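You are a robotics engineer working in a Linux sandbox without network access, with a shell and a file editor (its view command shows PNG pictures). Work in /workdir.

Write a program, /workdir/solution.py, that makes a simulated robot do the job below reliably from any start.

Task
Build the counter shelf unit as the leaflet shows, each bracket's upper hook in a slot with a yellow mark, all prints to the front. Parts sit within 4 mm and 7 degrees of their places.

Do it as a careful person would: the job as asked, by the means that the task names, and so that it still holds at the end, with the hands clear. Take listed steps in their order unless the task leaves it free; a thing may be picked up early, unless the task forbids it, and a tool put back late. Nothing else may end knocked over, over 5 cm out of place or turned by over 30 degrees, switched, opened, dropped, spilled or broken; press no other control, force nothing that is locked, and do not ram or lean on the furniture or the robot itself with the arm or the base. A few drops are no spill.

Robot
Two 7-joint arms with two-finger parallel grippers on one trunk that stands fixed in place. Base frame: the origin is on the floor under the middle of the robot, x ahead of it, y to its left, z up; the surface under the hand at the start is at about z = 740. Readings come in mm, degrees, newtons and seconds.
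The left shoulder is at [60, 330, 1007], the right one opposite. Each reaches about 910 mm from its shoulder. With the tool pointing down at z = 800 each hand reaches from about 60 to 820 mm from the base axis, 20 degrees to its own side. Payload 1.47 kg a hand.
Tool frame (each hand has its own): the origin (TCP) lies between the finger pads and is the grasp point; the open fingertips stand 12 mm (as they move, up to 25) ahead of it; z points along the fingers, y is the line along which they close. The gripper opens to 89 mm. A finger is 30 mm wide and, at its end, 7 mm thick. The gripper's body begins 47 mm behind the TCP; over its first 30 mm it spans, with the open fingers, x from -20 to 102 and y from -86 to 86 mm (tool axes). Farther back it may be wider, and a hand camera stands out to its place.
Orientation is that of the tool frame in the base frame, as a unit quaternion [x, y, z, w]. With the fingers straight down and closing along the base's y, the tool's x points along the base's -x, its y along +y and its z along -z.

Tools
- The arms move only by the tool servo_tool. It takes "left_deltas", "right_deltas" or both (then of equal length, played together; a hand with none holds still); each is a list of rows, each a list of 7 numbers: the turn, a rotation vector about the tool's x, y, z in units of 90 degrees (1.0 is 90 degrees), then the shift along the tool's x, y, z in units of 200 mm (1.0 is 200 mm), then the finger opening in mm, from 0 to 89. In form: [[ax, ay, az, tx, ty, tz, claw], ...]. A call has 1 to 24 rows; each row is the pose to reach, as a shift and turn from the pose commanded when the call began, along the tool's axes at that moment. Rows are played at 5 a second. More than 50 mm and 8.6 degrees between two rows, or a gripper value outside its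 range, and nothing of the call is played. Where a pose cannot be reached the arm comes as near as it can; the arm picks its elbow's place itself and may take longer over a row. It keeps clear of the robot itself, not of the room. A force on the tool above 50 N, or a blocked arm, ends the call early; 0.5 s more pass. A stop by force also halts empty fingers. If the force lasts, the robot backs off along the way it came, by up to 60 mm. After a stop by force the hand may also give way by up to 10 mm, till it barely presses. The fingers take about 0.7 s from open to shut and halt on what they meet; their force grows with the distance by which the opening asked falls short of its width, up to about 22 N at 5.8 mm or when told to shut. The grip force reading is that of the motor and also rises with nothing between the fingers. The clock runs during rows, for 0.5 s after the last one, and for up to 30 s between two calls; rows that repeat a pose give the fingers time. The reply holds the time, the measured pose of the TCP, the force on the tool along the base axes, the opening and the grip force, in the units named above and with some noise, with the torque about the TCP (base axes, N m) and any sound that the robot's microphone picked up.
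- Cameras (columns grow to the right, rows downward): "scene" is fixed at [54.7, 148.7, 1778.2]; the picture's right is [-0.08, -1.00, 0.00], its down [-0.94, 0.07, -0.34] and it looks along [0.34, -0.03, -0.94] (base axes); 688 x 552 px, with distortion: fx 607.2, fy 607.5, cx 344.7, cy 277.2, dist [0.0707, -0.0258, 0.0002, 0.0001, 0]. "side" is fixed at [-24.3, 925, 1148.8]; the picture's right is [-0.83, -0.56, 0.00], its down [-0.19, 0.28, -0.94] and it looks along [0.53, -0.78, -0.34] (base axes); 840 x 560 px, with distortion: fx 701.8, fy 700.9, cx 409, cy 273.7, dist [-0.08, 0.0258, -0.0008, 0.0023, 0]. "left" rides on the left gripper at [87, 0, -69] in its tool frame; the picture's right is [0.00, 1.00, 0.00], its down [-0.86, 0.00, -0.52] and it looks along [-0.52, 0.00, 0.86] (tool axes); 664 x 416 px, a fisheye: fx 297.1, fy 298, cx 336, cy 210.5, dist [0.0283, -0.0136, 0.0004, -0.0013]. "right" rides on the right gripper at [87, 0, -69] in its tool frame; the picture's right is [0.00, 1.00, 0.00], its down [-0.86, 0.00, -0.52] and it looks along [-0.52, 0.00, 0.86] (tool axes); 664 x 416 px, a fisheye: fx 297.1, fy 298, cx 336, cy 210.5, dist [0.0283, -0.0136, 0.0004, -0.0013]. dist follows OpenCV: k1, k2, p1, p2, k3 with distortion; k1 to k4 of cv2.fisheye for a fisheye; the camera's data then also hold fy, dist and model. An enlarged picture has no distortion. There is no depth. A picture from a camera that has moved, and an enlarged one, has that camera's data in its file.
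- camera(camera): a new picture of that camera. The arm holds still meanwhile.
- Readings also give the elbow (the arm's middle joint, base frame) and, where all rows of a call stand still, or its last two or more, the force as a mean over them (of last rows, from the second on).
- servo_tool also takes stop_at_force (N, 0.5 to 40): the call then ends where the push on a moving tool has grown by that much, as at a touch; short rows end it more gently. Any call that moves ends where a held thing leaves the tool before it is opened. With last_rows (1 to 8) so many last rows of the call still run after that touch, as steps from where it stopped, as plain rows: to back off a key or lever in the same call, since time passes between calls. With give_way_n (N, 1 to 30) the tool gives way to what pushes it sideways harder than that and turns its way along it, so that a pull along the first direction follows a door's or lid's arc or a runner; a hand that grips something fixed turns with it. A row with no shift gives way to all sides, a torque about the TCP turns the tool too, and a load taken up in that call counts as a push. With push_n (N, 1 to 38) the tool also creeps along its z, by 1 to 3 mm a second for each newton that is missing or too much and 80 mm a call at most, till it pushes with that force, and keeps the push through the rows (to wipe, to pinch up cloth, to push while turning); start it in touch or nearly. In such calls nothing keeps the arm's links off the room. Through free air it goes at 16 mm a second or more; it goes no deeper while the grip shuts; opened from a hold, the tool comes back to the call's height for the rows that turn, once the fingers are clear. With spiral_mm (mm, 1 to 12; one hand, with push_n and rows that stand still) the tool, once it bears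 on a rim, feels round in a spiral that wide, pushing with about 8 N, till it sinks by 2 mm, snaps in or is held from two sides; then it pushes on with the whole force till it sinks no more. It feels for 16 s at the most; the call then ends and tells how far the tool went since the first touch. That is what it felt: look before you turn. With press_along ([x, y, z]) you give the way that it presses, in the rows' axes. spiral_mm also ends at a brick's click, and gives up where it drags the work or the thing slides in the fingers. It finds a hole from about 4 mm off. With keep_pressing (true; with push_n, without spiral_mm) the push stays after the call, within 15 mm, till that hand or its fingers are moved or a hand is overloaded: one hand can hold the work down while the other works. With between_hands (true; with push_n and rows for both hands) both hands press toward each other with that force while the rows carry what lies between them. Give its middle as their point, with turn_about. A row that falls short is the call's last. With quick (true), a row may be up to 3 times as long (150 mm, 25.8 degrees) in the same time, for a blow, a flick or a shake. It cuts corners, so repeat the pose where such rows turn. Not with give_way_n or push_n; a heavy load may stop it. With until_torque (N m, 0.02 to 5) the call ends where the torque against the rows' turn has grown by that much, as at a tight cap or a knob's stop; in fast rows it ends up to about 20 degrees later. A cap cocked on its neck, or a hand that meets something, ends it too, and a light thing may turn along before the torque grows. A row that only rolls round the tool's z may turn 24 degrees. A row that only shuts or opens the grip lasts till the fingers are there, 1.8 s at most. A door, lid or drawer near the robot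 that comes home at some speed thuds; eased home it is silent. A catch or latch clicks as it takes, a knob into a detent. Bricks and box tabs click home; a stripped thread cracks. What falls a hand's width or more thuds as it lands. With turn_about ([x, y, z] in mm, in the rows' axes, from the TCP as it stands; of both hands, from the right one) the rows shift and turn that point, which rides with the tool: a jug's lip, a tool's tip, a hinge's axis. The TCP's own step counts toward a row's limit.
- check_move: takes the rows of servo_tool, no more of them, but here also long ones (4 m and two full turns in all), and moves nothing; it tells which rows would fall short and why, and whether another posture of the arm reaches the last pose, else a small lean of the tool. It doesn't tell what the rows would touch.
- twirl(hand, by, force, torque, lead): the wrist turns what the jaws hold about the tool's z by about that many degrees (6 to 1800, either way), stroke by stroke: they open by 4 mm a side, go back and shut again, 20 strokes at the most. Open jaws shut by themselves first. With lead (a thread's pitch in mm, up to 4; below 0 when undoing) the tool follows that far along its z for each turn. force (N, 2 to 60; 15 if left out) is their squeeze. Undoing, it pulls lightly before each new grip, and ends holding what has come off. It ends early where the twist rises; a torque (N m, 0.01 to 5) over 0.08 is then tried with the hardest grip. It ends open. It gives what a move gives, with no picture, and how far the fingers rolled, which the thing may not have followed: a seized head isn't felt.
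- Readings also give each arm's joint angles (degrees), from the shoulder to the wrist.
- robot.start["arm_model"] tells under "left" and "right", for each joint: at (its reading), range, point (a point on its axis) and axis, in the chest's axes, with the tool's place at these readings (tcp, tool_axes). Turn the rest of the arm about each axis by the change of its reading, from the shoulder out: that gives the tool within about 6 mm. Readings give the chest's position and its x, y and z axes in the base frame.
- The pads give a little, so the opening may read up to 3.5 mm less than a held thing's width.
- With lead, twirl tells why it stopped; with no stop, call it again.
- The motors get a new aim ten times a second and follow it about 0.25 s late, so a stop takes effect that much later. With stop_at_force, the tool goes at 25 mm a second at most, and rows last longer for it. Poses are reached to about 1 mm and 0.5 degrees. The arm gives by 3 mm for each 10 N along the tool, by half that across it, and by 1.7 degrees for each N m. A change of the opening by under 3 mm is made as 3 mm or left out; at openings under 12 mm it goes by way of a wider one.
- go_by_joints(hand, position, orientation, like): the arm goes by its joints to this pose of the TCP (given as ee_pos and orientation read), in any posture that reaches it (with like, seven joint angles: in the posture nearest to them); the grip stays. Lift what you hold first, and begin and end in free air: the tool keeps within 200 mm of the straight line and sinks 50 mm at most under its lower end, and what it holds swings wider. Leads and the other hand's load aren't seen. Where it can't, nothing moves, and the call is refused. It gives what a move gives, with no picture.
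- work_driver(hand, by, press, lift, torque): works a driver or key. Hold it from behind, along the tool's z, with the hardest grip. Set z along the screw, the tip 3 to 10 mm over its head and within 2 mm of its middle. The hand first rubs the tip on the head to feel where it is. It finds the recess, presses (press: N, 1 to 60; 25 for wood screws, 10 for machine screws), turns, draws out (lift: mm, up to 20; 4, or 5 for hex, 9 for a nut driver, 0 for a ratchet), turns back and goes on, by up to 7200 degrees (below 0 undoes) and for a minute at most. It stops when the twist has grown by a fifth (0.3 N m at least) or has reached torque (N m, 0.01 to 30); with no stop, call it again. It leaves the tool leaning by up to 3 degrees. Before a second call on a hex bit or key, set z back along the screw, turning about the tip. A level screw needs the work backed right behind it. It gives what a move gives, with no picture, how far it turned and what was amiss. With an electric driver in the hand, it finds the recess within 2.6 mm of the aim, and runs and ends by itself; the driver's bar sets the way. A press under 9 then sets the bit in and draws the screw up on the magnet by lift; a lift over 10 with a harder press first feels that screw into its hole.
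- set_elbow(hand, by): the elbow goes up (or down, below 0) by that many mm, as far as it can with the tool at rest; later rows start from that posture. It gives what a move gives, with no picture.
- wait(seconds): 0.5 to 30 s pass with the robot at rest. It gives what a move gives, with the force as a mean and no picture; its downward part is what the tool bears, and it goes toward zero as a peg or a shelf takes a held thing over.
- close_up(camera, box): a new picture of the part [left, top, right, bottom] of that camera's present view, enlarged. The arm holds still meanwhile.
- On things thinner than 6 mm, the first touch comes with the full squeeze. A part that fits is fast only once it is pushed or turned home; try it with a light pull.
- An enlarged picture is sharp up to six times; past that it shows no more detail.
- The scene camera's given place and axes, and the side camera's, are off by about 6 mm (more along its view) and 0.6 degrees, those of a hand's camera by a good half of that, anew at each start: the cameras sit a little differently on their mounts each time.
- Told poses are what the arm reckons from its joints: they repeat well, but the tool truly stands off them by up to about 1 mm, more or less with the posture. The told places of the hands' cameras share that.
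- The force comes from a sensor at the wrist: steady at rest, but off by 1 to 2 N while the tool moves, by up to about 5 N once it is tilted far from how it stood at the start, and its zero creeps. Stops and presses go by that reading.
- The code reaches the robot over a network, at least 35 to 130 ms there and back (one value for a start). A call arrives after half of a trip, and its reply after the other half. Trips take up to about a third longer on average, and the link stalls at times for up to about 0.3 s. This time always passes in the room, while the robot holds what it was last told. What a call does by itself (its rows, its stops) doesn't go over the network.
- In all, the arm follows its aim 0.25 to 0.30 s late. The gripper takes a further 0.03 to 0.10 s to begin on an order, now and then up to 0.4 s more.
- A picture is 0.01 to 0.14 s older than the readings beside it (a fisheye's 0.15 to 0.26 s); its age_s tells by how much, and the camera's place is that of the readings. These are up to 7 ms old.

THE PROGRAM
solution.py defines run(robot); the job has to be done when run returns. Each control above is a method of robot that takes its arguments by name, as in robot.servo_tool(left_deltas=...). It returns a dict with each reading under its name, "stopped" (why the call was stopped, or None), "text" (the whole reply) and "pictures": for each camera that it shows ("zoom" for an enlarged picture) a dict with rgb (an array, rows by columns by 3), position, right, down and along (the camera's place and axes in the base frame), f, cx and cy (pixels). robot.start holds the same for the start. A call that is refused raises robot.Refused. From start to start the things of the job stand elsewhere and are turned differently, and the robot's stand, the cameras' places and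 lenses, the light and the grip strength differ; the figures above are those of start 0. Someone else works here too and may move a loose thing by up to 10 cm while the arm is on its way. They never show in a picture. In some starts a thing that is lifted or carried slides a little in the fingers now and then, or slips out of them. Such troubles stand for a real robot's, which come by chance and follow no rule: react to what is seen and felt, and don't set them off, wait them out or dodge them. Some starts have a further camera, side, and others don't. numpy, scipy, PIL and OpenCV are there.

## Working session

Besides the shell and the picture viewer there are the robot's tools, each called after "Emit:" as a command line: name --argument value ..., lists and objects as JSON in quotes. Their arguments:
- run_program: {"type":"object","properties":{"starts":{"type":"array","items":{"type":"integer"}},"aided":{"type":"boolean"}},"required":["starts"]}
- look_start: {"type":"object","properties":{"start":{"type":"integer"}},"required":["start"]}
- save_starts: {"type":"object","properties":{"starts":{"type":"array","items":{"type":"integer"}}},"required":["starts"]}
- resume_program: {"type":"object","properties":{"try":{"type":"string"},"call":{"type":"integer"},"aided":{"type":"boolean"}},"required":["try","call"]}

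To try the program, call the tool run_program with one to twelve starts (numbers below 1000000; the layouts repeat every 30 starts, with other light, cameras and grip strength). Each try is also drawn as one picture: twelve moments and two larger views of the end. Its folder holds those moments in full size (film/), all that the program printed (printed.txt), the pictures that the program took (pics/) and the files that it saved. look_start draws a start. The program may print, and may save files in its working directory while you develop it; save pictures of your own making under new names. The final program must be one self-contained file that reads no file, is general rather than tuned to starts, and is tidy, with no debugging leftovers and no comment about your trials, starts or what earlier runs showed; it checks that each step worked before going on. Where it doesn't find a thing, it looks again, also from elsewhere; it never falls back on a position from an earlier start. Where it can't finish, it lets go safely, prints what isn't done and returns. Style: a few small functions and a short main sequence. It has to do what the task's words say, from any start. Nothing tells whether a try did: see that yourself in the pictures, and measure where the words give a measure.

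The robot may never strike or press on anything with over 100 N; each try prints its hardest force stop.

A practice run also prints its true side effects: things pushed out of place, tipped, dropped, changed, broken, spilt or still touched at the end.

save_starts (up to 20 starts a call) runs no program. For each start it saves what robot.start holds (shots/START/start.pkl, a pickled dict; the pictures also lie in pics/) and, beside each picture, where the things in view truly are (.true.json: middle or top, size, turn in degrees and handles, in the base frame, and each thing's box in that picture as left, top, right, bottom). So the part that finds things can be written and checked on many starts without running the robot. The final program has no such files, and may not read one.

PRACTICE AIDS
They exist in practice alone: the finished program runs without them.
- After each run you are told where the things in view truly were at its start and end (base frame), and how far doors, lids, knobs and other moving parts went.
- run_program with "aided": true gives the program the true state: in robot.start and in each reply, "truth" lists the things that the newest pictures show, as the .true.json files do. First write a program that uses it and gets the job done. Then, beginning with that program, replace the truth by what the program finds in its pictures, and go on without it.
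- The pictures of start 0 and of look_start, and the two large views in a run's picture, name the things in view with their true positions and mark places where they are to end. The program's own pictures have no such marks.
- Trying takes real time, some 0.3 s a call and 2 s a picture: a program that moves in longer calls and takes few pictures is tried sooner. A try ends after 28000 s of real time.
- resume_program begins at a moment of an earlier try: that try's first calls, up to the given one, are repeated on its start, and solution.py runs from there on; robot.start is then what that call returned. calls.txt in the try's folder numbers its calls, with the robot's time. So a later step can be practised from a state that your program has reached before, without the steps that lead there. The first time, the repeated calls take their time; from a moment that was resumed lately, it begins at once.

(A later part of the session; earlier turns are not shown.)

```bash
cd /workdir; cat src/c_fit.py src/d_hand.py
```

```text
# ---------------------------------------------------------------- pictures and edge fitting

class View:
    """A picture of a hand camera, with the hand as it stood."""

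    def __init__(self, picture, hand, tool, opening):
        self.picture, self.hand, self.tool, self.opening = picture, hand, tool, opening
        self.rgb = cv2.GaussianBlur(picture["rgb"].astype(np.float32), (0, 0), 0.7)

    def camera(self, mount=None):
        """The camera's pose, corrected for how it really sits on the hand."""
        return self.tool @ CAMERA @ pose(*(self.hand.mount if mount is None else mount))

    def project(self, points, mount=None):
        return pixels(self.picture, apply(inv(self.camera(mount)), points))

    def sees(self, points, things):
        """Which points lie in the picture, hidden neither by the things nor by the hand."""
        camera = self.camera()
        local = apply(inv(camera), points)
        size = np.array(self.rgb.shape[1::-1])
        spots = pixels(self.picture, local)
        seen = (unit(local)[:, 2] > 0.48) & ((spots > 4) & (spots < size - 5)).all(1)
        blocks = [(t.pose, t.shape.boxes) for t in things] + [(self.tool, finger_boxes(self.opening))]
        for place, boxes in blocks:
            back = inv(place)
            seen[seen] = ~crosses(apply(back, camera[:3, 3]), apply(back, points[seen]), boxes)
        return seen

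    def sample(self, image, spots):
        spots = spots.astype(np.float32)
        return cv2.remap(image, spots[..., 0], spots[..., 1], cv2.INTER_LINEAR, None, cv2.BORDER_REPLICATE)


def pixels(lens, local):
    """Where points in the camera's own axes lie in its picture."""
    flat = local[..., :2] / np.maximum(local[..., 2:], 1e-3)
    if lens.get("model") == "fisheye":
        radius = norm(flat, axis=-1, keepdims=True) + 1e-9
        angle = np.arctan(radius)
        flat = flat / radius * angle * np.polyval([*lens["dist"][::-1], 1], angle ** 2)
    return flat * [lens["f"], lens.get("fy", lens["f"])] + [lens["cx"], lens["cy"]]


def crosses(eye, points, boxes):
    """Whether the line from the eye to each point passes through one of the boxes."""
    rays = (points - eye + 1e-9)[:, None]
    low, high = (boxes[:, 0] + 0.15 - eye) / rays, (boxes[:, 1] - 0.15 - eye) / rays
    enter, leave = np.minimum(low, high).max(2), np.maximum(low, high).min(2)
    return ((enter < leave) & (enter < 1) & (leave > 0)).any(1)


class Probe:
    """The edges that a picture shows across the visible edges of a thing's model."""

    def __init__(self, view, thing, others, spread):
        ends = apply(thing.pose, thing.shape.edges)
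        seen = view.sees(ends.mean(1), [thing, *others])
        span = np.diff(view.project(ends), axis=1)[:, 0]
        keep = np.flatnonzero(seen & (norm(span, axis=1) > 0.8))
        keep = keep[np.linspace(0, len(keep) - 1, min(len(keep), 500)).astype(int)]
        self.view, self.count, self.points = view, len(keep), thing.shape.edges[keep].mean(1)
        self.normals = unit(span[keep]) @ [[0, 1], [-1, 0]]
        self.spots = view.project(apply(thing.pose, self.points))
        self.slopes = np.stack([self.moved(thing.pose @ pose(*step)) for step in np.eye(6) * 0.1], 1) * 10
        if self.count:
            self.scale = np.median(norm(self.slopes[:, :3], axis=1))
            self.reach = int(np.clip(2.2 * norm(self.slopes * spread, axis=1).max(), 8, 150))
            self.find_edges(span[keep])

    def moved(self, place):
        """How far each model point moves across its edge, in pixels."""
        return ((self.view.project(apply(place, self.points)) - self.spots) * self.normals).sum(1)

    def find_edges(self, span):
        steps = np.arange(-self.reach - 2, self.reach + 3)[:, None]
        lines = self.spots[:, None] + steps * self.normals[:, None]
        along = unit(span) * np.clip(norm(span, axis=1), 6, 16)[:, None]
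        rgb = np.stack([self.view.sample(self.view.rgb, lines + k * along[:, None]) for k in np.linspace(-0.5, 0.5, 5)])
        change = rgb[:, :, 2:] - rgb[:, :, :-2]
        change = (norm(change.mean(0), axis=-1) - 0.5 * norm(change.std(0), axis=-1)).clip(0)
        before, here, after = change[:, :-2], change[:, 1:-1], change[:, 2:]
        contrast = here / (rgb.mean((0, 3))[:, 2:-2] + 30)
        peak = (here > before) & (here >= after) & (contrast > 0.012)
        self.strength = np.where(peak, contrast / (contrast + 0.08), 0).astype(np.float32)
        self.offset = steps[2:-2, 0] + np.where(peak, (after - before) / (2 * (2 * here - before - after) + 1e-9), 0)

    def score(self, steps, slack):
        """For each of many small steps of the thing, how well its edges then lie on the picture's."""
        width = max(0.8, slack * self.scale)
        near = self.strength.copy()
        for k in range(1, min(int(2.5 * width) + 1, self.reach)):
            faded = self.strength * np.exp(-0.5 * (k / width) ** 2)
            near[:, k:] = np.maximum(near[:, k:], faded[:, :-k])
            near[:, :-k] = np.maximum(near[:, :-k], faded[:, k:])
        near -= 0.7 * cv2.blur(near, (int(10 * width) | 1, 1))
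        column = np.clip(np.rint(steps @ self.slopes.T).astype(int) + self.reach, 0, 2 * self.reach)
        return near[np.arange(self.count), column].sum(1)

    def nearest(self, expected, slack):
        """The offset of the edge that best answers each model point, and its weight."""
        width = max(0.9, slack * self.scale)
        merit = self.strength * np.exp(-0.5 * ((self.offset - expected[:, None]) / width) ** 2)
        best = np.arange(self.count), merit.argmax(1)
        return self.offset[best], merit[best]


def probe(views, thing, others, spread):
    return [p for p in (Probe(view, thing, others, spread) for view in views) if p.count >= 6]


def search(probes, spread):
    """The step of the thing, within about the spread, that suits the pictures best."""
    count = sum(p.count for p in probes)
    sway = np.sqrt(sum(((p.slopes / p.scale) ** 2).sum(0) for p in probes) / count) + 1e-6
    steps, slack = RANDOM.normal(size=(2000, 6)) * spread, 0.25 * (spread * sway).max()
    steps[0] = 0
    while True:
        merit = sum(p.score(steps, slack) for p in probes) / count - 0.004 * ((steps / spread) ** 2).sum(1)
        best = steps[np.argsort(-merit)[:50]]
        if slack < 0.25:
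            return best[0]
        noise = np.minimum(1.2 * slack / sway, 0.6 * spread)
        steps = np.vstack([best, np.repeat(best, 20, 0) + RANDOM.normal(size=(1000, 6)) * noise])
        slack *= 0.7


def settle(probes, prior, spread):
    """Least squares on the nearest edges; prior is the step that leads back to the expected state."""
    step = np.zeros(len(spread))
    for slack in (0.6, 0.5, 0.4, 0.3, 0.3, 0.3):
        matrix, right = np.diag(spread ** -2.0), prior / spread ** 2
        for p in probes:
            offset, weight = p.nearest(p.slopes @ step, slack)
            weight = 0.15 * weight / (0.5 + 0.4 * p.scale) ** 2
            matrix, right = matrix + (p.slopes.T * weight) @ p.slopes, right + p.slopes.T @ (weight * offset)
        step = np.linalg.solve(matrix, right)
    return step


def fit(thing, views, others, spread):
    """A copy of the thing, moved onto its edges in the views, with the share of them that were found."""
    spread = np.maximum(np.array(spread, float), 1e-3)
    found = Thing(thing.kind, thing.pose)
    for stage in (spread, np.minimum(spread, 1.0), None, None):
        probes = probe(views, found, others, np.minimum(spread, 0.5) if stage is None else stage)
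        if not probes:
            return found
        if stage is None:
            step = settle(probes, vector(inv(found.pose) @ thing.pose), spread)
        else:
            step = search(probes, stage)
        found.pose = found.pose @ pose(*step)
    found.match = float(np.concatenate([p.nearest(p.slopes @ step, 0.4)[1] for p in probes]).mean())
    return found


def calibrate(hand, base, views, others):
    """Fit the seat of a hand's camera together with the pose of the base, which lies level on the table."""
    level = pose(*base.pose[:2, 3], TABLE, rz=heading(base.pose[:2, 0]))
    points, state = apply(inv(base.pose), base.corners()), np.zeros(12)
    spread = np.array([10, 10, 1, 0.1, 0.1, 3, 3.5, 3.5, 4, 0.35, 0.35, 0.35])

    def misfit(state):
        corners = apply(level @ pose(*state[:6]), points)
        errors = [(view.project(corners, state[6:]) - spot) / view.picture["f"] / 0.004 for view, spot in zip(views, spots)]
        return np.r_[np.ravel([e / np.sqrt(1 + norm(e) / 2) for e in errors]), state / spread]

    base.pose = level
    for shift, turn, tries in ((12, 1.0, 3), (5, 0.7, 2), (2, 0.4, 1)):
        fits = [[fit(base, [view], others, (shift, shift, 0.4 * shift, 0.4, 0.4, turn)) for _ in range(tries)] for view in views]
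        spots = [view.project(max(found, key=lambda t: t.match).corners()) for view, found in zip(views, fits)]
        state = least_squares(misfit, state).x
        base.pose, hand.mount = level @ pose(*state[:6]), state[6:]

# ---------------------------------------------------------------- the hands

def tool_pose(position, camera_side, lean=0.0):
    """Fingers down, the camera toward a compass angle; lean swings the fingers toward the camera's side."""
    return pose(*position, rz=camera_side) @ pose(ry=-lean) @ pose(rx=180)


class Turn:
    """The way from one orientation to another: about the vertical, the short way plus whole turns."""

    def __init__(self, start, goal, turns=0):
        *_, z, w = Rotation.from_matrix(goal[:3, :3] @ start[:3, :3].T).as_quat()
        self.start, self.twist = start, wrapped(2 * np.degrees(np.arctan2(z, w))) + 360 * turns
        self.swing = vector(pose(rz=-self.twist) @ goal @ inv(start))[3:]
        self.angle = abs(self.twist) + norm(self.swing)

    def path(self, stops, step):
        """Poses along straight lines between stops, each a position and a share of the turn."""
        rows = []
        for a, b in zip(stops, stops[1:]):
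            count = int(max(norm(b[:3] - a[:3]) / step, abs(b[3] - a[3]) * self.angle / 8)) + 1
            rows += list(np.linspace(a, b, count + 1)[1:])
        rows = np.array(rows)
        turned = (Rotation.from_rotvec(rows[:, 3:] * [0, 0, self.twist], degrees=True)
                  * Rotation.from_rotvec(rows[:, 3:] * self.swing, degrees=True))
        path = np.tile(np.eye(4), (len(rows), 1, 1))
        path[:, :3, :3], path[:, :3, 3] = turned.as_matrix() @ self.start[:3, :3], rows[:, :3]
        return path


def glide(start, goal, step=45.0, turns=0):
    return Turn(start, goal, turns).path([np.r_[start[:3, 3], 0], np.r_[goal[:3, 3], 1]], step)


class Hand:
    """One arm with its gripper and camera."""

    def __init__(self, robot, name):
        self.robot, self.name = robot, name
        self.side = 1 if name == "left" else -1
        self.shoulder = np.add(robot.start["chest position"], robot.start["arm_model"][name]["point"][0])
        self.lens = robot.start["pictures"][name]
        self.mount, self.claw, self.load = np.zeros(6), 89.0, None
        self.home = tool_pose((250, self.side * 590, 1190), self.side * 40, 20)
        self.read(robot.start)

    def read(self, reply):
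        reading = {key[len(self.name) + 1:]: value for key, value in reply.items() if key.startswith(self.name)}
        self.pose = frame(reading["ee_pos"], Rotation.from_quat(reading["orientation"]).as_matrix().T)
        self.force, self.opening = np.array(reading["force"]), reading["opening"]
        self.joints, self.elbow, self.stopped = reading["joint angles"], reading["elbow"], reply["stopped"]

    def posture(self, path):
        """For each pose, with the elbow up: wrist, elbow, stretch of the arm, bend and spin of the wrist."""
        path = np.reshape(path, (-1, 4, 4))
        along, up = path[:, :3, 2], np.array([0, 0, 1.0])
        heel = path[:, :3, 3] - 247 * along - self.shoulder
        forearm = unit(heel)
        for _ in range(3):
            out = unit(forearm - (forearm * along).sum(1, keepdims=True) * along)
            wrist = heel - 76 * out
            stretch, ahead = norm(wrist, axis=1, keepdims=True), unit(wrist)
            above = unit(up - ahead[:, 2:] * ahead)
            slope = np.arccos(np.clip((stretch ** 2 + 351 ** 2 - 298 ** 2) / (2 * 351 * stretch), -1, 1))
            forearm = np.cos(slope + 0.22) * ahead - np.sin(slope + 0.22) * above
        elbow = wrist - 351 * (np.cos(slope) * ahead - np.sin(slope) * above)
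        bend = np.degrees(np.arccos((forearm * along).sum(1).clip(-1, 1)))
        spin = np.degrees(np.arctan2((out * path[:, :3, 1]).sum(1), (out * path[:, :3, 0]).sum(1)))
        return wrist + self.shoulder, elbow + self.shoulder, stretch[:, 0], bend, spin

    def play(self, path, claw=None, **options):
        """Go through the poses; False if the robot stopped on the way."""
        self.claw = self.claw if claw is None else claw
        start = self.pose
        for first in range(0, len(path), 24):
            steps = [vector(inv(start) @ p) for p in path[first:first + 24]]
            rows = [[*(s[3:] / 90), *(s[:3] / 200), self.claw] for s in steps]
            self.read(self.robot.servo_tool(**{self.name + "_deltas": rows}, **options))
            if self.stopped:
                return False
            start = path[first:first + 24][-1]
        return True

    def move(self, goal, step=45.0, **options):
        return self.play(glide(self.pose, goal, step), **options)

    def shift(self, by, step=45.0, **options):
        return self.move(pose(*by) @ self.pose, step, **options)

    def close_in(self, goal, point=(0, 0, 0), tolerance=0.3):
        """Correct the pose until a point in the tool's frame is where the goal puts it."""
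        for attempt in range(7):
            off = apply(goal, point) - apply(self.pose, point)
            if attempt < 2 and norm(vector(inv(goal) @ self.pose)[3:]) > 0.4:
                self.move(goal)
            elif norm(off) > tolerance:
                self.shift(off)
            else:
                break
        if norm(apply(goal, point) - apply(self.pose, point)) > 3:
            raise Trouble("the arm cannot get there")

    def held(self):
        """What the hand holds, in the base frame."""
        return [Thing(self.load.kind, self.pose @ self.load.pose)] if self.load else []

    def grip(self, claw):
        self.play([self.pose] * 2, claw)

    def raise_elbow(self):
        _, elbow, _, _, spin = self.posture(self.pose)
        if elbow[0, 2] - self.elbow[2] > 35 and abs(spin[0]) < 155:
            self.read(self.robot.set_elbow(hand=self.name, by=float(elbow[0, 2] - self.elbow[2])))

    def rest(self):
        self.read(self.robot.wait(seconds=0.5))

    def look(self, at=None):
        """A picture at rest: the whole view, or a close-up that takes in the given points."""
        self.rest()
        if at is None:
            picture = self.robot.camera(camera=self.name)["pictures"][self.name]
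        else:
            size = np.array(self.lens["rgb"].shape[1::-1])
            spots = pixels(self.lens, apply(inv(self.pose @ CAMERA @ pose(*self.mount)), at))
            low, high = np.clip(spots.min(0) - 6, 0, size), np.clip(spots.max(0) + 6, 0, size)
            half = np.minimum(max(50, (high - low).max() / 2), size / 2)
            middle = np.clip((low + high) / 2, half, size - half)
            frame_box = [int(v) for v in (*(middle - half), *(middle + half))]
            picture = self.robot.close_up(camera=self.name, box=frame_box)["pictures"]["zoom"]
        return View(picture, self, self.pose, self.opening)
```

```bash
cd /workdir; cat src/e_plan.py src/f_find.py
```

```text
# ---------------------------------------------------------------- keeping clear

def skin(boxes, spacing=9.0):
    """Points all over the faces of the boxes."""
    points = []
    for low, high in boxes:
        axes = [np.linspace(a, b, int((b - a) / spacing) + 2) for a, b in zip(low, high)]
        grid = np.stack(np.meshgrid(*axes), -1).reshape(-1, 3)
        points.append(grid[((grid == low) | (grid == high)).any(1)])
    return np.vstack(points)


BODY = skin([box(36, 52, (-150, -77)), box((-62, -36), 25, (-120, -77)), box(42, 42, (-290, -150)),
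             box((66, 116), 22, (-104, -60)), box((36, 92), 12, (-128, -92))])
LIMB = skin([box(42, 42, 42)], 14)


class Relief:
    """How high the things stand over each spot of the table, widened by a few margins."""

    MARGINS, CELL, CORNER = (3, 10, 24), 2.0, np.array([-100.0, -900.0])

    def __init__(self, things, area):
        """Outside the area, where nothing is known, things are taken to stand tall."""
        blocks = [apply(t.pose, list(itertools.product(*block.T))) for t in things for block in t.shape.boxes]
        heights, known = np.full((900, 650), TABLE, np.float32), np.zeros((900, 650), np.uint8)
        for corners in sorted(blocks, key=lambda c: c[:, 2].max()):
            cv2.fillConvexPoly(heights, self.outline(corners), float(corners[:, 2].max()))
        cv2.fillConvexPoly(known, self.outline(area), 1)
        heights = np.maximum(heights, np.where(cv2.dilate(known, np.ones((61, 61))), TABLE, TABLE + 170).astype(np.float32))
        discs = [cv2.getStructuringElement(cv2.MORPH_ELLIPSE, (m | 1, m | 1)) for m in self.MARGINS]
        self.layers = np.stack([cv2.dilate(heights, disc) + m for disc, m in zip(discs, self.MARGINS)])

    def outline(self, points):
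        return cv2.convexHull(np.rint((points[:, :2] - self.CORNER) / self.CELL).astype(np.int32))

    def crowding(self, points):
        """For each row of points, how many of the margins it breaks."""
        x, y = np.moveaxis(np.rint((points[..., :2] - self.CORNER) / self.CELL).astype(int), -1, 0)
        return (self.layers[:, y.clip(0, 899), x.clip(0, 649)] > points[..., 2]).any(-1).sum(0)


@functools.cache
def bare_hand(claw, spared):
    fingers = skin(finger_boxes(claw), 7)
    return np.vstack([BODY, fingers[fingers[:, 2] < fingertip(claw) - spared]])


def hand_points(claw, load=None, tips=True):
    """The skin of a hand, with what it holds (a thing in the tool's frame)."""
    points = bare_hand(claw, 4 if tips else 45)
    return points if load is None else np.vstack([points, apply(load.pose, skin(load.shape.boxes))])


def strain(hand, path):
    """How awkward the poses are for the arm: 0 easy, 1 just possible."""
    _, _, stretch, bend, _ = hand.posture(path)
    return np.max([(stretch - 560) / 78, (215 - stretch) / 50, (45 - bend) / 25, (bend - 130) / 25, 0 * bend], 0)


def crowding(hand, path, points, relief):
    """How many margins the hand and the forearm break at each pose."""
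    path = np.reshape(path, (-1, 4, 4))
    wrist, elbow = hand.posture(path)[:2]
    limb = np.concatenate([(wrist + k * (elbow - wrist))[:, None] + LIMB for k in (0, 0.2, 0.4)], 1)
    body = points @ path[:, :3, :3].transpose(0, 2, 1) + path[:, None, :3, 3]
    return relief.crowding(np.concatenate([body, limb], 1))


def winding(hand, path):
    """The wrist's spin along a path that starts where the hand is."""
    spin = np.unwrap(hand.posture([hand.pose, *path])[4], period=360)
    return spin + 360 * np.round((hand.side * hand.joints[6] - spin[0]) / 360)


def route(hand, goal, points, relief):
    """A short path to the goal that the arm can follow and that keeps clear of all things."""
    ends = np.r_[hand.pose[:3, 3], 0], np.r_[goal[:3, 3], 1]
    turn = min((Turn(hand.pose, goal, k) for k in (0, -1, 1)),
               key=lambda t: max(abs(winding(hand, t.path(ends, 45))[-1]), SPIN_LIMIT))
    limit = max(1.0, *strain(hand, [hand.pose, goal])) + 0.03

    def cost(stops):
        path = turn.path([ends[0], *stops, ends[1]], 22)
        spin = np.abs(winding(hand, path))
        awkward = (strain(hand, path) - limit).clip(0).sum() + (spin - max(185, spin[0], spin[-1])).clip(0).sum() / 20
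        broken = crowding(hand, path, points, relief)
        return 22 * len(path) + np.array([0, 40, 400, 1e4])[broken].sum() + (1e4 + 1e3 * awkward) * (awkward > 0)

    top = max(ends[0][2], ends[1][2])
    tries = [np.array([[*ends[0][:2], top + up, 0], [*ends[1][:2], top + up, 1]]) for up in (0, 40, 90, 160, 240)]
    tries = [np.linspace(*ends, 4)[1:3]] + tries
    ranked = sorted(((cost(stops), k) for k, stops in enumerate(tries)))
    for attempt in range(400):
        best = tries[ranked[0][1]]
        if ranked[0][0] < 22 * len(turn.path([ends[0], *best, ends[1]], 22)) + 100 + 5 * attempt:
            break
        stops = tries[ranked[RANDOM.integers(min(4, len(ranked)))][1]]
        stops = stops + RANDOM.normal(size=(2, 4)) * [1, 1, 0.6, 0.004] * RANDOM.choice([15, 50, 120])
        tries.append(stops.clip([180, -620, TABLE, 0], [900, 640, 1300, 1]))
        ranked = sorted(ranked + [(cost(tries[-1]), len(tries) - 1)])
    if ranked[0][0] >= 1e4:
        raise Trouble("no free path")
    return turn.path([ends[0], *tries[ranked[0][1]], ends[1]], 45)


SPIN_LIMIT = 185

# ---------------------------------------------------------------- finding parts on the table

COUNTS = {"base": 1, "shelf": 2, "panel": 2, "fence": 3, "divider": 4, "bracket": 4, "header": 1, "upright": 2}
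TINTS = {"base": (-1.5, 0, 1), "upright": (-1.5, 0, 0.7), "shelf": (-6, 0, 6.3), "header": (-2, 3, -1),
         "fence": (-1, 3, -2), "panel": (-1, 0, 2), "divider": (-2, 0, 2), "bracket": (1.5, -2.5, 1)}

# How parts rest: length and width of a level section, its heights over the table, the part's pose under its middle
STANCES = {
    "base": [(240, 18, [41], pose())],
    "upright": [(21, 21, [15, 44, 70, 100, 150, 200], pose())],
    "shelf": [(223, 92, [15], pose())],
    "fence": [(190, 3, [33], pose(z=6))],
    "panel": [(187, 3, [100], pose(z=6))],
    "divider": [(66, 3, [41], pose(z=4))],
    "bracket": [(82, 3, [44], pose(46.4, 0, 46))],
    "header": [(240, 4, [70], pose(z=4)), (240, 55, [15], pose(0, 44, 12, rx=90)), (240, 55, [15], pose(0, -44, 12, rx=-90))],
}


class Atlas:
    """Survey pictures thrown onto level planes, where whatever has that height coincides in all of them."""

    CELL, HALF, MIDDLE = 3.0, 210, (530, 90)

    def __init__(self, views):
        self.views, self.planes = views, {}

    def plane(self, height):
        """For each view, the plane's log colours less the table's, and their weight: near and light counts most."""
        if height not in self.planes:
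            steps = np.arange(-self.HALF, self.HALF) * self.CELL
            x, y = np.meshgrid(steps + self.MIDDLE[0], steps + self.MIDDLE[1])
            points = np.dstack([x, y, np.full_like(x, TABLE + height)])
            self.planes[height] = []
            for view in self.views:
                seen = view.sees(points[::4, ::4].reshape(-1, 3), []).reshape(self.HALF // 2, -1)
                seen = cv2.resize(cv2.erode(seen.astype(np.float32), None), x.shape)
                far = np.float32(norm(points - view.camera()[:3, 3], axis=-1))
                colours = np.float32(np.log(view.sample(view.rgb, view.project(points)) + 0.1 * np.median(view.rgb) + 2))
                colours -= np.median(colours[(seen > 0.9) & (x > 220) & (x < 850) & (y > -450) & (y < 520)], 0)
                light = cv2.blur(np.float32(colours[..., 0] > -0.5), (31, 31))
                self.planes[height].append((colours, seen * (0.1 + light) ** 3 * (500 / far) ** 4))
        return self.planes[height]

    def tint(self, kind, height):
        """How much more of a part's colour each spot has than the table, up to 1."""
        total, weights = 0, 0.2
        for colours, weight in self.plane(height):
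            total, weights = total + weight * np.tanh(colours @ np.float32(TINTS[kind])).clip(-0.1), weights + weight
        return total / weights

    def guesses(self, kind, length, width, heights, count):
        """The frames on the table in which a rectangle of a part's colour stands out most, with scores."""
        tint = np.mean([self.tint(kind, height) for height in heights], 0)
        found = []
        for yaw in np.arange(0, 180, max(2, 500 // length)):
            turn = cv2.getRotationMatrix2D((self.HALF, self.HALF), float(yaw), 1)
            score = standing_out(cv2.warpAffine(tint, turn, tint.shape), round(length / self.CELL), round(width / self.CELL))
            for row, column in np.argwhere((score == cv2.dilate(score, np.ones((7, 7)))) & (score > 0.06)):
                place = pose(*self.MIDDLE, TABLE, rz=yaw)
                place[:3, 3] = apply(place, [(column - self.HALF) * self.CELL, (row - self.HALF) * self.CELL, 0])
                if 205 < place[0, 3] < 900 and -420 < place[1, 3] < 620:
                    found.append((score[row, column], place))
        best = []
        for score, place in sorted(found, key=lambda f: -f[0]):
            if len(best) < count and all(np.any(np.abs(apply(inv(b), place[:3, 3])[:2]) > (length / 2 + 8, width / 2 + 12))
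                                         for _, b in best):
                best.append((score, place))
        return best


def standing_out(image, length, width):
    """By how much a rectangle about each pixel exceeds its four borders."""
    third = cv2.blur(image, (length // 3 | 1, width | 1))
    thirds = [np.roll(third, k * (length // 3), 1) for k in (-1, 0, 1)]
    side, end = cv2.blur(image, (length | 1, 3)), cv2.blur(image, (3, width | 1))
    borders = [np.roll(side, s * (width // 2 + 3), 0) for s in SIDES] + [np.roll(end, s * (length // 2 + 3), 1) for s in SIDES]
    worst = np.sort(borders, 0)[-2 if length == width else -1]
    return (np.mean(thirds, 0) + np.min(thirds, 0) - np.mean(borders, 0) - worst) / 2


RACK = Thing("rack", pose(z=TABLE))


def hiders(thing, things):
    """What may hide a thing that rests on the table: the others, and the rack of a standing plate."""
    racked = thing.kind in ("fence", "panel", "divider", "bracket") and thing.pose[2, 2] > 0.9
    return [t for t in things if t is not thing and norm(t.middle() - thing.middle()) > 12] + ([RACK] if racked else [])


def resting_spread(thing, shift, turn):
    """How far off a resting thing may be, in its own axes."""
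    upward = np.abs(thing.pose[2, :3]) > 0.8
    rise, lean = {"header": (5, 3), "panel": (1.5, 2.5)}.get(thing.kind, (1.5, 0.4))
    return np.r_[np.where(upward, rise, shift), np.where(upward, turn, lean)]


def nearest_views(views, thing, count):
    points = apply(thing.pose, skin([thing.shape.bounds], 40))
    return sorted(views, key=lambda v: -v.sees(points, []).mean() ** 2 / norm(v.camera()[:3, 3] - thing.middle()))[:count]


def find_all(atlas, kind, count, known):
    """The best few things of a kind that lie clear of those already known."""
    found = []
    for length, width, heights, stance in STANCES[kind]:
        for score, place in atlas.guesses(kind, length, width, heights, count + 3):
            turns = {"upright": range(0, 360, 45), "base": (0, 180), "shelf": (0, 180), "bracket": (0, 180)}.get(kind, (0,))
            if kind == "header" and width > 50:
                turns = 0, 180
            for turn in turns:
                guess = Thing(kind, place @ pose(rz=turn) @ stance)
                spread = resting_spread(guess, 4, 12 if kind == "upright" else 2)
                thing = fit(guess, nearest_views(atlas.views, guess, 5), hiders(guess, known), spread)
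                found.append((thing.match + 0.5 * score, thing))
    chosen = []
    for merit, thing in sorted(found, key=lambda f: -f[0]):
        if merit > 0.48 and not any(overlap(thing, other) for other in known + chosen):
            chosen.append(thing)
    return chosen[:count]


def overlap(a, b):
    """Whether the middle of either thing lies within the other."""
    return any(np.all(np.abs(apply(inv(t.pose), u.middle()) - t.shape.bounds.mean(0)) < np.diff(t.shape.bounds, axis=0) / 2 + 8)
               for t, u in ((a, b), (b, a)))


def find_leaflet(views, base, known):
    seeds = [pose(base.middle()[0] + x, base.middle()[1] + y, TABLE, rz=-90) for x in (130, 180, 230) for y in (-70, 0, 70)]
    views = sorted(views, key=lambda v: norm(v.camera()[:3, 3] - seeds[4][:3, 3]))[:3]
    return max((fit(Thing("leaflet", seed), views, known, (25, 20, 1, 0.3, 0.3, 3)) for seed in seeds), key=lambda t: t.match)


# The face that carries a print or marks: its points along the part, across it, and half the part's thickness
FACES = {"fence": (np.arange(-92, 92, 0.7), np.arange(18, 28.5, 0.7), 1.5),
         "header": (np.arange(-110, 110, 0.7), np.arange(25, 65, 0.7), 2.0),
         "upright": (np.arange(50, 225, 0.7), np.arange(-8, 8.1, 0.7), 10.0)}


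def face_colours(thing, side, view, others):
    """The log colours of a thing's front (-1) or back (1) in a picture, and which of them show."""
    along, across, half = FACES[thing.kind]
    x, z = np.meshgrid(along, across)[::-1 if thing.kind == "upright" else 1]
    points = apply(thing.pose, np.dstack([x, np.full_like(x, side * half), z]))
    seen = view.sees(points.reshape(-1, 3), [thing, *others]).reshape(x.shape)
    facing = side * unit(view.camera()[:3, 3] - thing.middle()) @ thing.pose[:3, 1]
    colours = cv2.GaussianBlur(view.sample(view.rgb, view.project(points)), (0, 0), 1.3)
    return np.log(colours + 0.05 * np.median(view.rgb) + 2), seen & (facing > 0.2)


def pattern(thing, side, views, others):
    """How strongly a face is patterned; None if no picture shows it."""
    strengths = []
    for view in views:
        colours, seen = face_colours(thing, side, view, others)
        if seen.mean() > 0.4:
            strengths.append(np.percentile(norm(colours - cv2.blur(colours, (35, 1)), axis=-1)[seen], 90))
    return np.mean(strengths) if strengths else None
```

```bash
cd /workdir; cat src/g_bench.py src/h_grasp.py src/j_job.py; cat w/rec.py w/x4.py w/plan30.py w/aid.py w/dev.py
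```

```text
# ---------------------------------------------------------------- the bench

SURVEY = {"right": [(380, -300, 0), (610, -280, 0), (600, -30, 0), (380, -50, 0), (170, -170, 60)],
          "left": [(380, 460, 0), (610, 430, 0), (610, 170, 0), (380, 200, 0), (170, 130, -60)]}
GAZES = np.array([pose(rz=side) @ pose(rx=roll) @ tool_pose((0, 0, 0), 0, lean)
                  for side in range(0, 360, 20) for lean in range(-20, 61, 10) for roll in (-30, -15, 0, 15, 30)])


class Bench:
    """The hands, and what is known of the things before them."""

    def __init__(self, robot):
        self.hands = [Hand(robot, "left"), Hand(robot, "right")]
        self.loose, self.built, self.fixed = [], [], []
        self.area = apply(pose(550, 100), [(x, y, 0) for x in (-400, 400) for y in (-700, 700)])

    def things(self):
        return self.loose + self.built + self.fixed

    def relief(self, *without):
        return Relief([t for t in self.things() if t not in without], self.area)

    def travel(self, hand, goal):
        """Bring a hand through free air to a pose."""
        path = route(hand, goal, hand_points(hand.claw, hand.load), self.relief())
        if not hand.play(path):
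            raise Trouble("the hand met something on its way")
        hand.raise_elbow()
        hand.close_in(goal, tolerance=1.5)

    def park(self, hand):
        if norm(hand.pose[:3, 3] - hand.home[:3, 3]) > 10:
            self.travel(hand, hand.home)

    def go(self, hand, goal):
        """Travel, with the other hand out of the way unless it holds something."""
        for other in self.hands:
            if other is not hand and other.load is None:
                self.park(other)
        self.travel(hand, goal)

    def overview(self, shift=0.0):
        """Pictures of the whole table from above."""
        views = []
        for hand in self.hands[::-1]:
            for x, y, side in SURVEY[hand.name]:
                self.go(hand, tool_pose((x - abs(shift), y + shift, 1160), side, 25))
                views.append(hand.look())
        return views

    def gaze(self, hand, target, azimuth, slope, side=None):
        """An easy pose whose camera sees a point from about the given direction, or None."""
        relief, points = self.relief(), hand_points(hand.claw, hand.load)
        for steeper, distance in sorted(itertools.product((0, 10, 20, 30), (280, 340, 410, 480)), key=lambda c: 8 * c[0] + c[1]):
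            back = pose(rz=azimuth, ry=0) @ pose(ry=-min(slope + steeper, 88))
            poses = GAZES.copy()
            poses[:, :3, 3] = target + distance * back[:3, 0] - poses[:, :3, :3] @ CAMERA[:3, 3]
            sight = -back[:3, 0] @ poses[:, :3, :3] @ CAMERA[:3, :3]
            turn = poses[:, :3, 0] @ (hand.pose if side is None else pose(rz=side))[:3, 0]
            cost = 2 * strain(hand, poses) + (3 if side is not None else 0.5) * (1 - turn) + poses[:, 2, 2] - 6 * sight[:, 2]
            good = (strain(hand, poses) < 0.8) & (np.abs(hand.posture(poses)[4]) < 160)
            good &= (np.abs(sight[:, 0]) < 0.45) & (sight[:, 1] > -0.4) & (sight[:, 1] < 0.03)
            best = poses[good][np.argsort(cost[good])[:25]]
            best = best[crowding(hand, best, points, relief) == 0] if len(best) else best
            if len(best):
                return best[0]
        return None

    def close_ups(self, hand, thing, azimuths, slope=50):
        views = []
        for azimuth in azimuths:
            goal = self.gaze(hand, thing.middle(), azimuth, slope)
            if goal is not None:
                self.go(hand, goal)
                views.append(hand.look(thing.corners()))
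        return views

    def nearest_hand(self, thing):
        """The left hand, unless the thing is well over on the right."""
        return min(self.hands, key=lambda h: norm(thing.middle() - h.shoulder) - 60 * h.side)


def take_stock(bench):
    """Find the base, the leaflet and every part."""
    for hand in bench.hands:
        hand.shift((0, 0, 1130 - hand.pose[2, 3]))
    views = bench.overview()
    atlas, found = Atlas(views), []
    for kind, count in COUNTS.items():
        found += find_all(atlas, kind, count, found)
    bench.built, bench.loose = found[:1], found[1:]
    bench.fixed = [find_leaflet(views, found[0], found)]
    bench.area = np.vstack([t.corners() for t in found])


def seat_cameras(bench):
    """Learn how the cameras sit on the hands by looking at the base from all round."""
    base, views = bench.built[0], []
    for hand in bench.hands[::-1]:
        away = heading(base.middle() - hand.shoulder)
        for spin, azimuth in ((-130, -150), (-45, -100), (45, 100), (130, 150)):
            goal = bench.gaze(hand, base.middle(), away + azimuth, 65, away + spin)
            if goal is not None:
                bench.go(hand, goal)
                views.append(hand.look(base.corners()))
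    calibrate(base, views, bench.loose, (5, 5, 1, 0.05, 0.05, 2))

# ---------------------------------------------------------------- grasps and seats

class Grasp:
    """Fingers that straddle a part from a point on its border, their lowest corner that deep."""

    def __init__(self, border, depth, side, lean, width, play, cost=0.0):
        tip = border @ tool_pose((0, 0, 15 * abs(np.sin(np.radians(lean))) - depth), side, lean)
        self.pose, self.depth, self.width = tip @ pose(z=-fingertip(width)), depth, width
        self.claw, self.cost = min(width + play, 89.0), cost + abs(lean) / 25


def grasps_from_above(kind):
    """The grasps with which a part can be set into its place."""
    top = SHAPES[kind].bounds[1, 2]
    if kind == "upright":
        return [Grasp(pose(z=top), 38, side, lean, 34 if side % 180 else 20, 26, 0.5 * bool(side % 180))
                for side in (0, 90, 180, 270) for lean in range(-20, 31, 10)]
    if kind == "shelf":
        return [Grasp(pose(0, y, 30), 14, side, lean, 80, 9, -y / 20)
                for y in (0, -8, -15) for side in (90, 270) for lean in range(-20, 21, 5)]
    depth, middle, shifts, steepest = {
        "fence": (12.5, 0, (0, -20, 20), 20), "divider": (21, 0, (0, -10, 10), 40), "bracket": (22, -42, (0, -10, -20), 40),
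        "panel": (32, 0, (0, -15, 15, -30, 30), 40), "header": (32, 0, (0, -20, 20, -40, 40), 40)}[kind]
    return [Grasp(pose(middle + x, 0, top), depth, side, lean, 4 if kind == "header" else 3, 13 if depth < 30 else 24, abs(x) / 25)
            for x in shifts for side in (0, 180) for lean in range(-steepest, steepest + 1, 5)]


class Seat:
    """A part's place: a pose over one carrier or between two, and the way in as shifts from that pose."""

    def __init__(self, name, carriers, offset, way, height=0.0):
        self.name, self.kind, self.carriers, self.offset, self.height = name, name.split()[-1], carriers, offset, height
        self.way = [np.array(shift, float) for shift in way]
        self.part = None

    def pose(self):
        points = [apply(t.pose, (0, 0, self.height)) for t in self.carriers]
        along = points[1] - points[0] if len(points) > 1 else self.carriers[0].pose[:3, 0]
        return pose(*np.mean(points, 0), rz=heading(along)) @ self.offset

    def turns(self):
        return (0, 180) if self.kind in ("panel", "divider") else (0,)

    def tool(self, load, shift=(0, 0, 0), turn=0):
        """The tool's pose that brings a load, given in the tool's frame, to the seat."""
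        return self.pose() @ pose(*shift, rz=turn) @ inv(load)

    def outside(self):
        """The shift at which the hand waits before it goes in."""
        return self.way[0] + 25 * unit(self.way[0] - (self.way[1] if len(self.way) > 1 else 0))


def burden(hand, poses, claw, relief):
    """The cost of holding the hand at these poses; infinite if it cannot."""
    effort, spin = strain(hand, poses).max(), np.abs(hand.posture(poses)[4]).max()
    if effort > 1:
        return np.inf
    broken = crowding(hand, poses, hand_points(claw, tips=False), relief).max()
    tips = crowding(hand, poses, hand_points(claw), relief).max()
    return np.inf if tips == 3 else 3 * effort ** 3 + (0, 0.2, 1.5, 9)[broken] + max(0, spin - 150) / 30


def taking_cost(hand, part, grasp, relief):
    tool = part.pose @ grasp.pose
    return burden(hand, [tool, tool @ pose(z=-70), pose(z=35) @ tool], grasp.claw, relief)


def setting_cost(hand, seat, grasp, relief):
    """The cost of the better way round for setting a part into its seat, and that turn."""
    def cost(turn):
        poses = [seat.tool(inv(grasp.pose), shift, turn) for shift in (seat.outside(), *seat.way, (0, 0, 0))]
        return burden(hand, [*poses, poses[-1] @ pose(z=-50)], grasp.claw, relief)

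    return min((cost(turn), turn) for turn in seat.turns())


def direct_plan(bench, parts, seat):
    """The cheapest part, hand, grasp and turn that serve both for taking and for setting."""
    relief, plans = bench.relief(), []
    settings = [(hand, grasp, *setting_cost(hand, seat, grasp, relief))
                for hand in bench.hands for grasp in grasps_from_above(seat.kind)]
    for part in parts:
        relief = bench.relief(part)
        for hand, grasp, cost, turn in settings:
            if cost < np.inf:
                plans.append((cost + grasp.cost + taking_cost(hand, part, grasp, relief), part, hand, grasp, turn))
    return min(plans, key=lambda plan: plan[0], default=(np.inf,))

# ---------------------------------------------------------------- the job

def leaflet(bench):
    """The seats in the leaflet's order; each is worked out once those before it are filled."""
    def drop(depth):
        return [(0, 0, depth + 3)]

    base = bench.built[0]
    yield Seat("bottom fence", [base], pose(0, -104.9, 19.2), drop(16))
    sockets = [Seat(f"{name} upright", [base], pose(side * POST, 0, FLOOR), drop(40)) for side, name in zip(SIDES, ("left", "right"))]
    yield from sockets
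    posts = [seat.part for seat in sockets]
    for name, depth in (("lower", 192), ("upper", 95)):
        yield Seat(f"{name} panel", posts, pose(z=-depth), drop(depth), POST_TOP)
    for name, slot in zip(("lower", "upper"), marked_slots(bench, posts)):
        for side, post in zip(("left", "right"), posts):
            yield Seat(f"{name} {side} bracket", [post], pose(0, -10, 5.8, rz=90), [(-13, 0, 7.4), (0, 0, 7.4)], slot)
        shelf = Seat(f"{name} shelf", posts, pose(0, -57.5, -6.2), drop(12), slot)
        yield shelf
        yield Seat(f"{name} fence", [shelf.part], pose(0, -40.9, 14.6), drop(16))
        for side, x in (("left", -35), ("right", 35)):
            yield Seat(f"{name} {side} divider", [shelf.part], pose(x, 2.5, 14.6, rz=90), drop(16))
    yield Seat("header", posts, pose(z=-12), drop(12), POST_TOP)

# ---- dev recorder
import pickle as _pk, time as _tm
np.set_printoptions(precision=2,suppress=True,linewidth=200)
_LOG=[]; _TRUTH=[None]; _TAG=['']
_look0=Hand.look
def _look(self,at=None):
    v=_look0(self,at)
    _LOG.append(dict(pic={k:x for k,x in v.picture.items() if k!='rgb'},hand=self.name,tool=v.tool,opening=v.opening,mount=self.mount.copy(),joints=self.joints,tag=_TAG[0],truth=_TRUTH[0]))
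    _pk.dump(_LOG,open('views.pkl','wb')); return v
Hand.look=_look
class _Spy:
    def __init__(s,r): s.r=r; s.start=r.start; s.Refused=r.Refused; s.n=0; s.time=0
    def __getattr__(s,k):
        f=getattr(s.r,k)
        def g(**kw):
            r=f(**kw); s.n+=1; s.time=r.get('time',s.time); s.last=r
            if r.get('truth'): _TRUTH[0]=r['truth']
            if r.get('stopped'): print('   [%d] stop: %s'%(s.n,r['stopped'][:70]))
            return r
        return g
_run0=run
def run(robot):
    global SPY
    SPY=_Spy(robot); t=_tm.time(); c=_tm.process_time()
    _run0(SPY); print('calls',SPY.n,'sim',SPY.time,'real %.0f cpu %.0f'%(_tm.time()-t,_tm.process_time()-c))
def run(robot):
    b=Bench(robot); _pk.dump(robot.start.get('truth'),open('truth.pkl','wb'))
    _TAG[0]='survey'; take_stock(b)
    print([(t.kind[:3],round(t.match,2)) for t in b.things()])
    _TAG[0]='calib'; seat_cameras(b)
    print(vector(b.built[0].pose),[h.mount for h in b.hands])
    _pk.dump([(t.kind,t.pose) for t in b.things()],open('things.pkl','wb'))
    seen={}
    for i,t in enumerate(b.things()):
        if t in b.loose and t.kind not in('divider','panel'):
            seen[t.kind]=seen.get(t.kind,0)+1
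            if t.kind=='bracket' and seen[t.kind]>1: continue
            _TAG[0]='in%d'%i; az=heading(t.pose[:3,1])+(20 if t.kind=='upright' else 0)
            print(t.kind,len(b.close_ups(b.nearest_hand(t),t,(az,az+180))),end=' ')
exec(open('/workdir/w/dev.py').read()); exec(open('/workdir/w/aid.py').read())
import time
class Rb: pass
def marked_slots(b,p): return 104,192
def make(s):
    r=Rb(); r.start=pickle.load(open(f'/workdir/shots/{s}/start.pkl','rb')); b=Bench(r)
    T=[thing_of(t) for t in layout_truth(s)]
    f=[t for t in T if t.kind=='fence'][0]; T+=[Thing('fence',f.pose@pose(y=d)) for d in (-43,43)]
    b.built=[t for t in T if t.kind=='base']; b.loose=[t for t in T if t.kind!='base']; m=b.built[0].middle()
    x=max(m[0]+150,max(t.corners()[:,0].max() for t in T if abs(t.middle()[1]-m[1])<230)+10)
    b.fixed=[Thing('leaflet',pose(x,m[1],740,rz=-90))]; b.area=np.vstack([t.corners() for t in T]); return b
if __name__=='__main__':
  for s in map(int,sys.argv[1].split(',')):
    b=make(s); line=''; t0=time.time()
    for seat in leaflet(b):
        parts=[t for t in b.loose if t.kind==seat.kind]
        if parts:
            p=direct_plan(b,parts,seat)
            if p[0]<np.inf: line+=' %s%s%.0f'%(seat.kind[0],p[2].name[0].upper(),p[0]); b.loose.remove(p[1])
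            else:
                r=b.relief(); line+=' [%s set %s]'%(seat.name,['%.0f'%min(setting_cost(h,seat,g,r)[0] for g in grasps_from_above(seat.kind)) for h in b.hands]); b.loose.remove(parts[0])
        else:
            r=b.relief(); line+=' hdr%s'%(['%.0f'%min(setting_cost(h,seat,g,r)[0] for g in grasps_from_above(seat.kind)) for h in b.hands])
        seat.part=Thing(seat.kind,seat.pose()); b.built.append(seat.part)
    print(s,'%d'%heading(b.built[0].pose[:2,0]),line,'%.0fs'%(time.time()-t0),flush=True)
"""truth -> Things (dev only)"""
KIND={'shelf base':'base','slotted upright':'upright','back panel':'panel','shelf bracket':'bracket','shelf divider':'divider','metal shelf':'shelf','price fence':'fence'}
def thing_of(t):
    k=KIND.get(t['name'],'header' if 'header' in t['name'] else None)
    if k is None: return None
    P=pose(*t['centre'],rz=t['yaw']+(90 if k=='bracket' else 0))
    T=Thing(k,P@pose(*-SHAPES[k].bounds.mean(0))); T.truth=t; return T
def layout_truth(s):
    out=[]
    for f in glob.glob(f'/workdir/shots/{s%30}/pics/*.true.json')+glob.glob(f'/workdir/shots/{s%30}/*.true.json'):
        d=json.load(open(f)); d=d if isinstance(d,list) else d.get('things',d)
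        for t in d:
            if not any(o['name']==t['name'] and norm(np.subtract(o['centre'],t['centre']))<3 for o in out): out.append(t)
    return out
"""offline helpers: exec the src files and wrap recorded pictures"""
import sys,glob,json,pickle,re,numpy as np,cv2
np.set_printoptions(precision=2,suppress=True,linewidth=200)
for f in sorted(glob.glob('/workdir/src/*.py')): exec(compile(open(f).read(),f,'exec'))
def loadpic(path):
    p=json.load(open(path[:-4]+'.json')); p['rgb']=cv2.imread(path)[:,:,::-1].copy(); return p
class FakeHand:
    def __init__(s,m=None): s.mount=np.zeros(6) if m is None else np.array(m,float)
def toldframe(p): return frame(p['position'],[p[k] for k in('right','down','along')])
def oldview(run,n,base,hand,opening=89):
    g=lambda n:loadpic(glob.glob(f'/workdir/runs/{run:03d}_*/pics/{n:03d}_*.png')[0])
    return View(g(n),hand,toldframe(g(base))@inv(CAMERA),opening)
def draw(view,things,others=(),scale=1,gain=1.0,hand=False):
    im=view.picture['rgb'][:,:,::-1].astype(float); im=(255*(im/255)**(1/gain)).astype(np.uint8)
    im=cv2.resize(im,None,fx=scale,fy=scale,interpolation=cv2.INTER_CUBIC)
    for t in things:
        e=apply(t.pose,t.shape.edges).mean(1); s=view.sees(e,[*things,*others]); uv=(view.project(e[s])+.5)*scale-.5
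        for u,v in uv: cv2.circle(im,(int(u*16),int(v*16)),int(12*max(1,scale**.5)),(255,0,255) if t.kind in('header',) else (0,255,0),-1,cv2.LINE_AA,4)
    if hand:
        for b in finger_boxes(view.opening):
            for a,c in wires(*b.T):
                uv=(view.project(apply(view.tool,np.linspace(a,c,12)))+.5)*scale-.5
                cv2.polylines(im,[np.clip(uv,-5000,5000).astype(np.int32)],False,(0,255,255),1)
    return im
def grid(ims,out,cols=3,scale=1):
    h=max(i.shape[0] for i in ims); w=max(i.shape[1] for i in ims); rows=(len(ims)+cols-1)//cols
    M=np.zeros((rows*h,cols*w,3),np.uint8)
    for k,i in enumerate(ims): M[k//cols*h:k//cols*h+i.shape[0],k%cols*w:k%cols*w+i.shape[1]]=i
    cv2.imwrite(out,cv2.resize(M,None,fx=scale,fy=scale,interpolation=cv2.INTER_AREA))
def runviews(run,start=None,use='tcp'):
    d=glob.glob(f'/workdir/runs/{run:03d}_start{"*" if start is None else start}')[0]
    L=pickle.load(open(d+'/views.pkl','rb')); files=[f for f in sorted(glob.glob(d+'/pics/*.png'),key=lambda f:int(f.split('/')[-1].split('_')[0])) if not f.split('/')[-1].startswith('000_')]
    H={'left':FakeHand(),'right':FakeHand()}; out=[]
    for l,f in zip(L,files):
        p=dict(l['pic']); p['rgb']=cv2.imread(f)[:,:,::-1].copy(); H[l['hand']].name=l['hand']
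        v=View(p,H[l['hand']],l['tool'],l['opening']); v.log=l; v.tag=l['tag']; v.file=f
        if use=='cam': v.tool=toldframe(p)@inv(CAMERA)
        out.append(v)
    return out,H
```

```bash
cd /workdir; ls runs; ls start0/pics
```

```text
003_start0
004_start2
005_start2
006_start2
007_start2
008_start2
009_start2
010_start2
011_start0
011_start1
011_start4
011_start5
012_start2
013_start1
013_start2
014_start2
015_start30
015_start33
015_start37
015_start43
015_start44
015_start48
015_start51
015_start52
015_start53
015_start58
016_start2
016_start30
016_start43
016_start58
000_left.json
000_left.png
000_right.json
000_right.png
000_scene.json
000_scene.png
000_side.json
000_side.png
```

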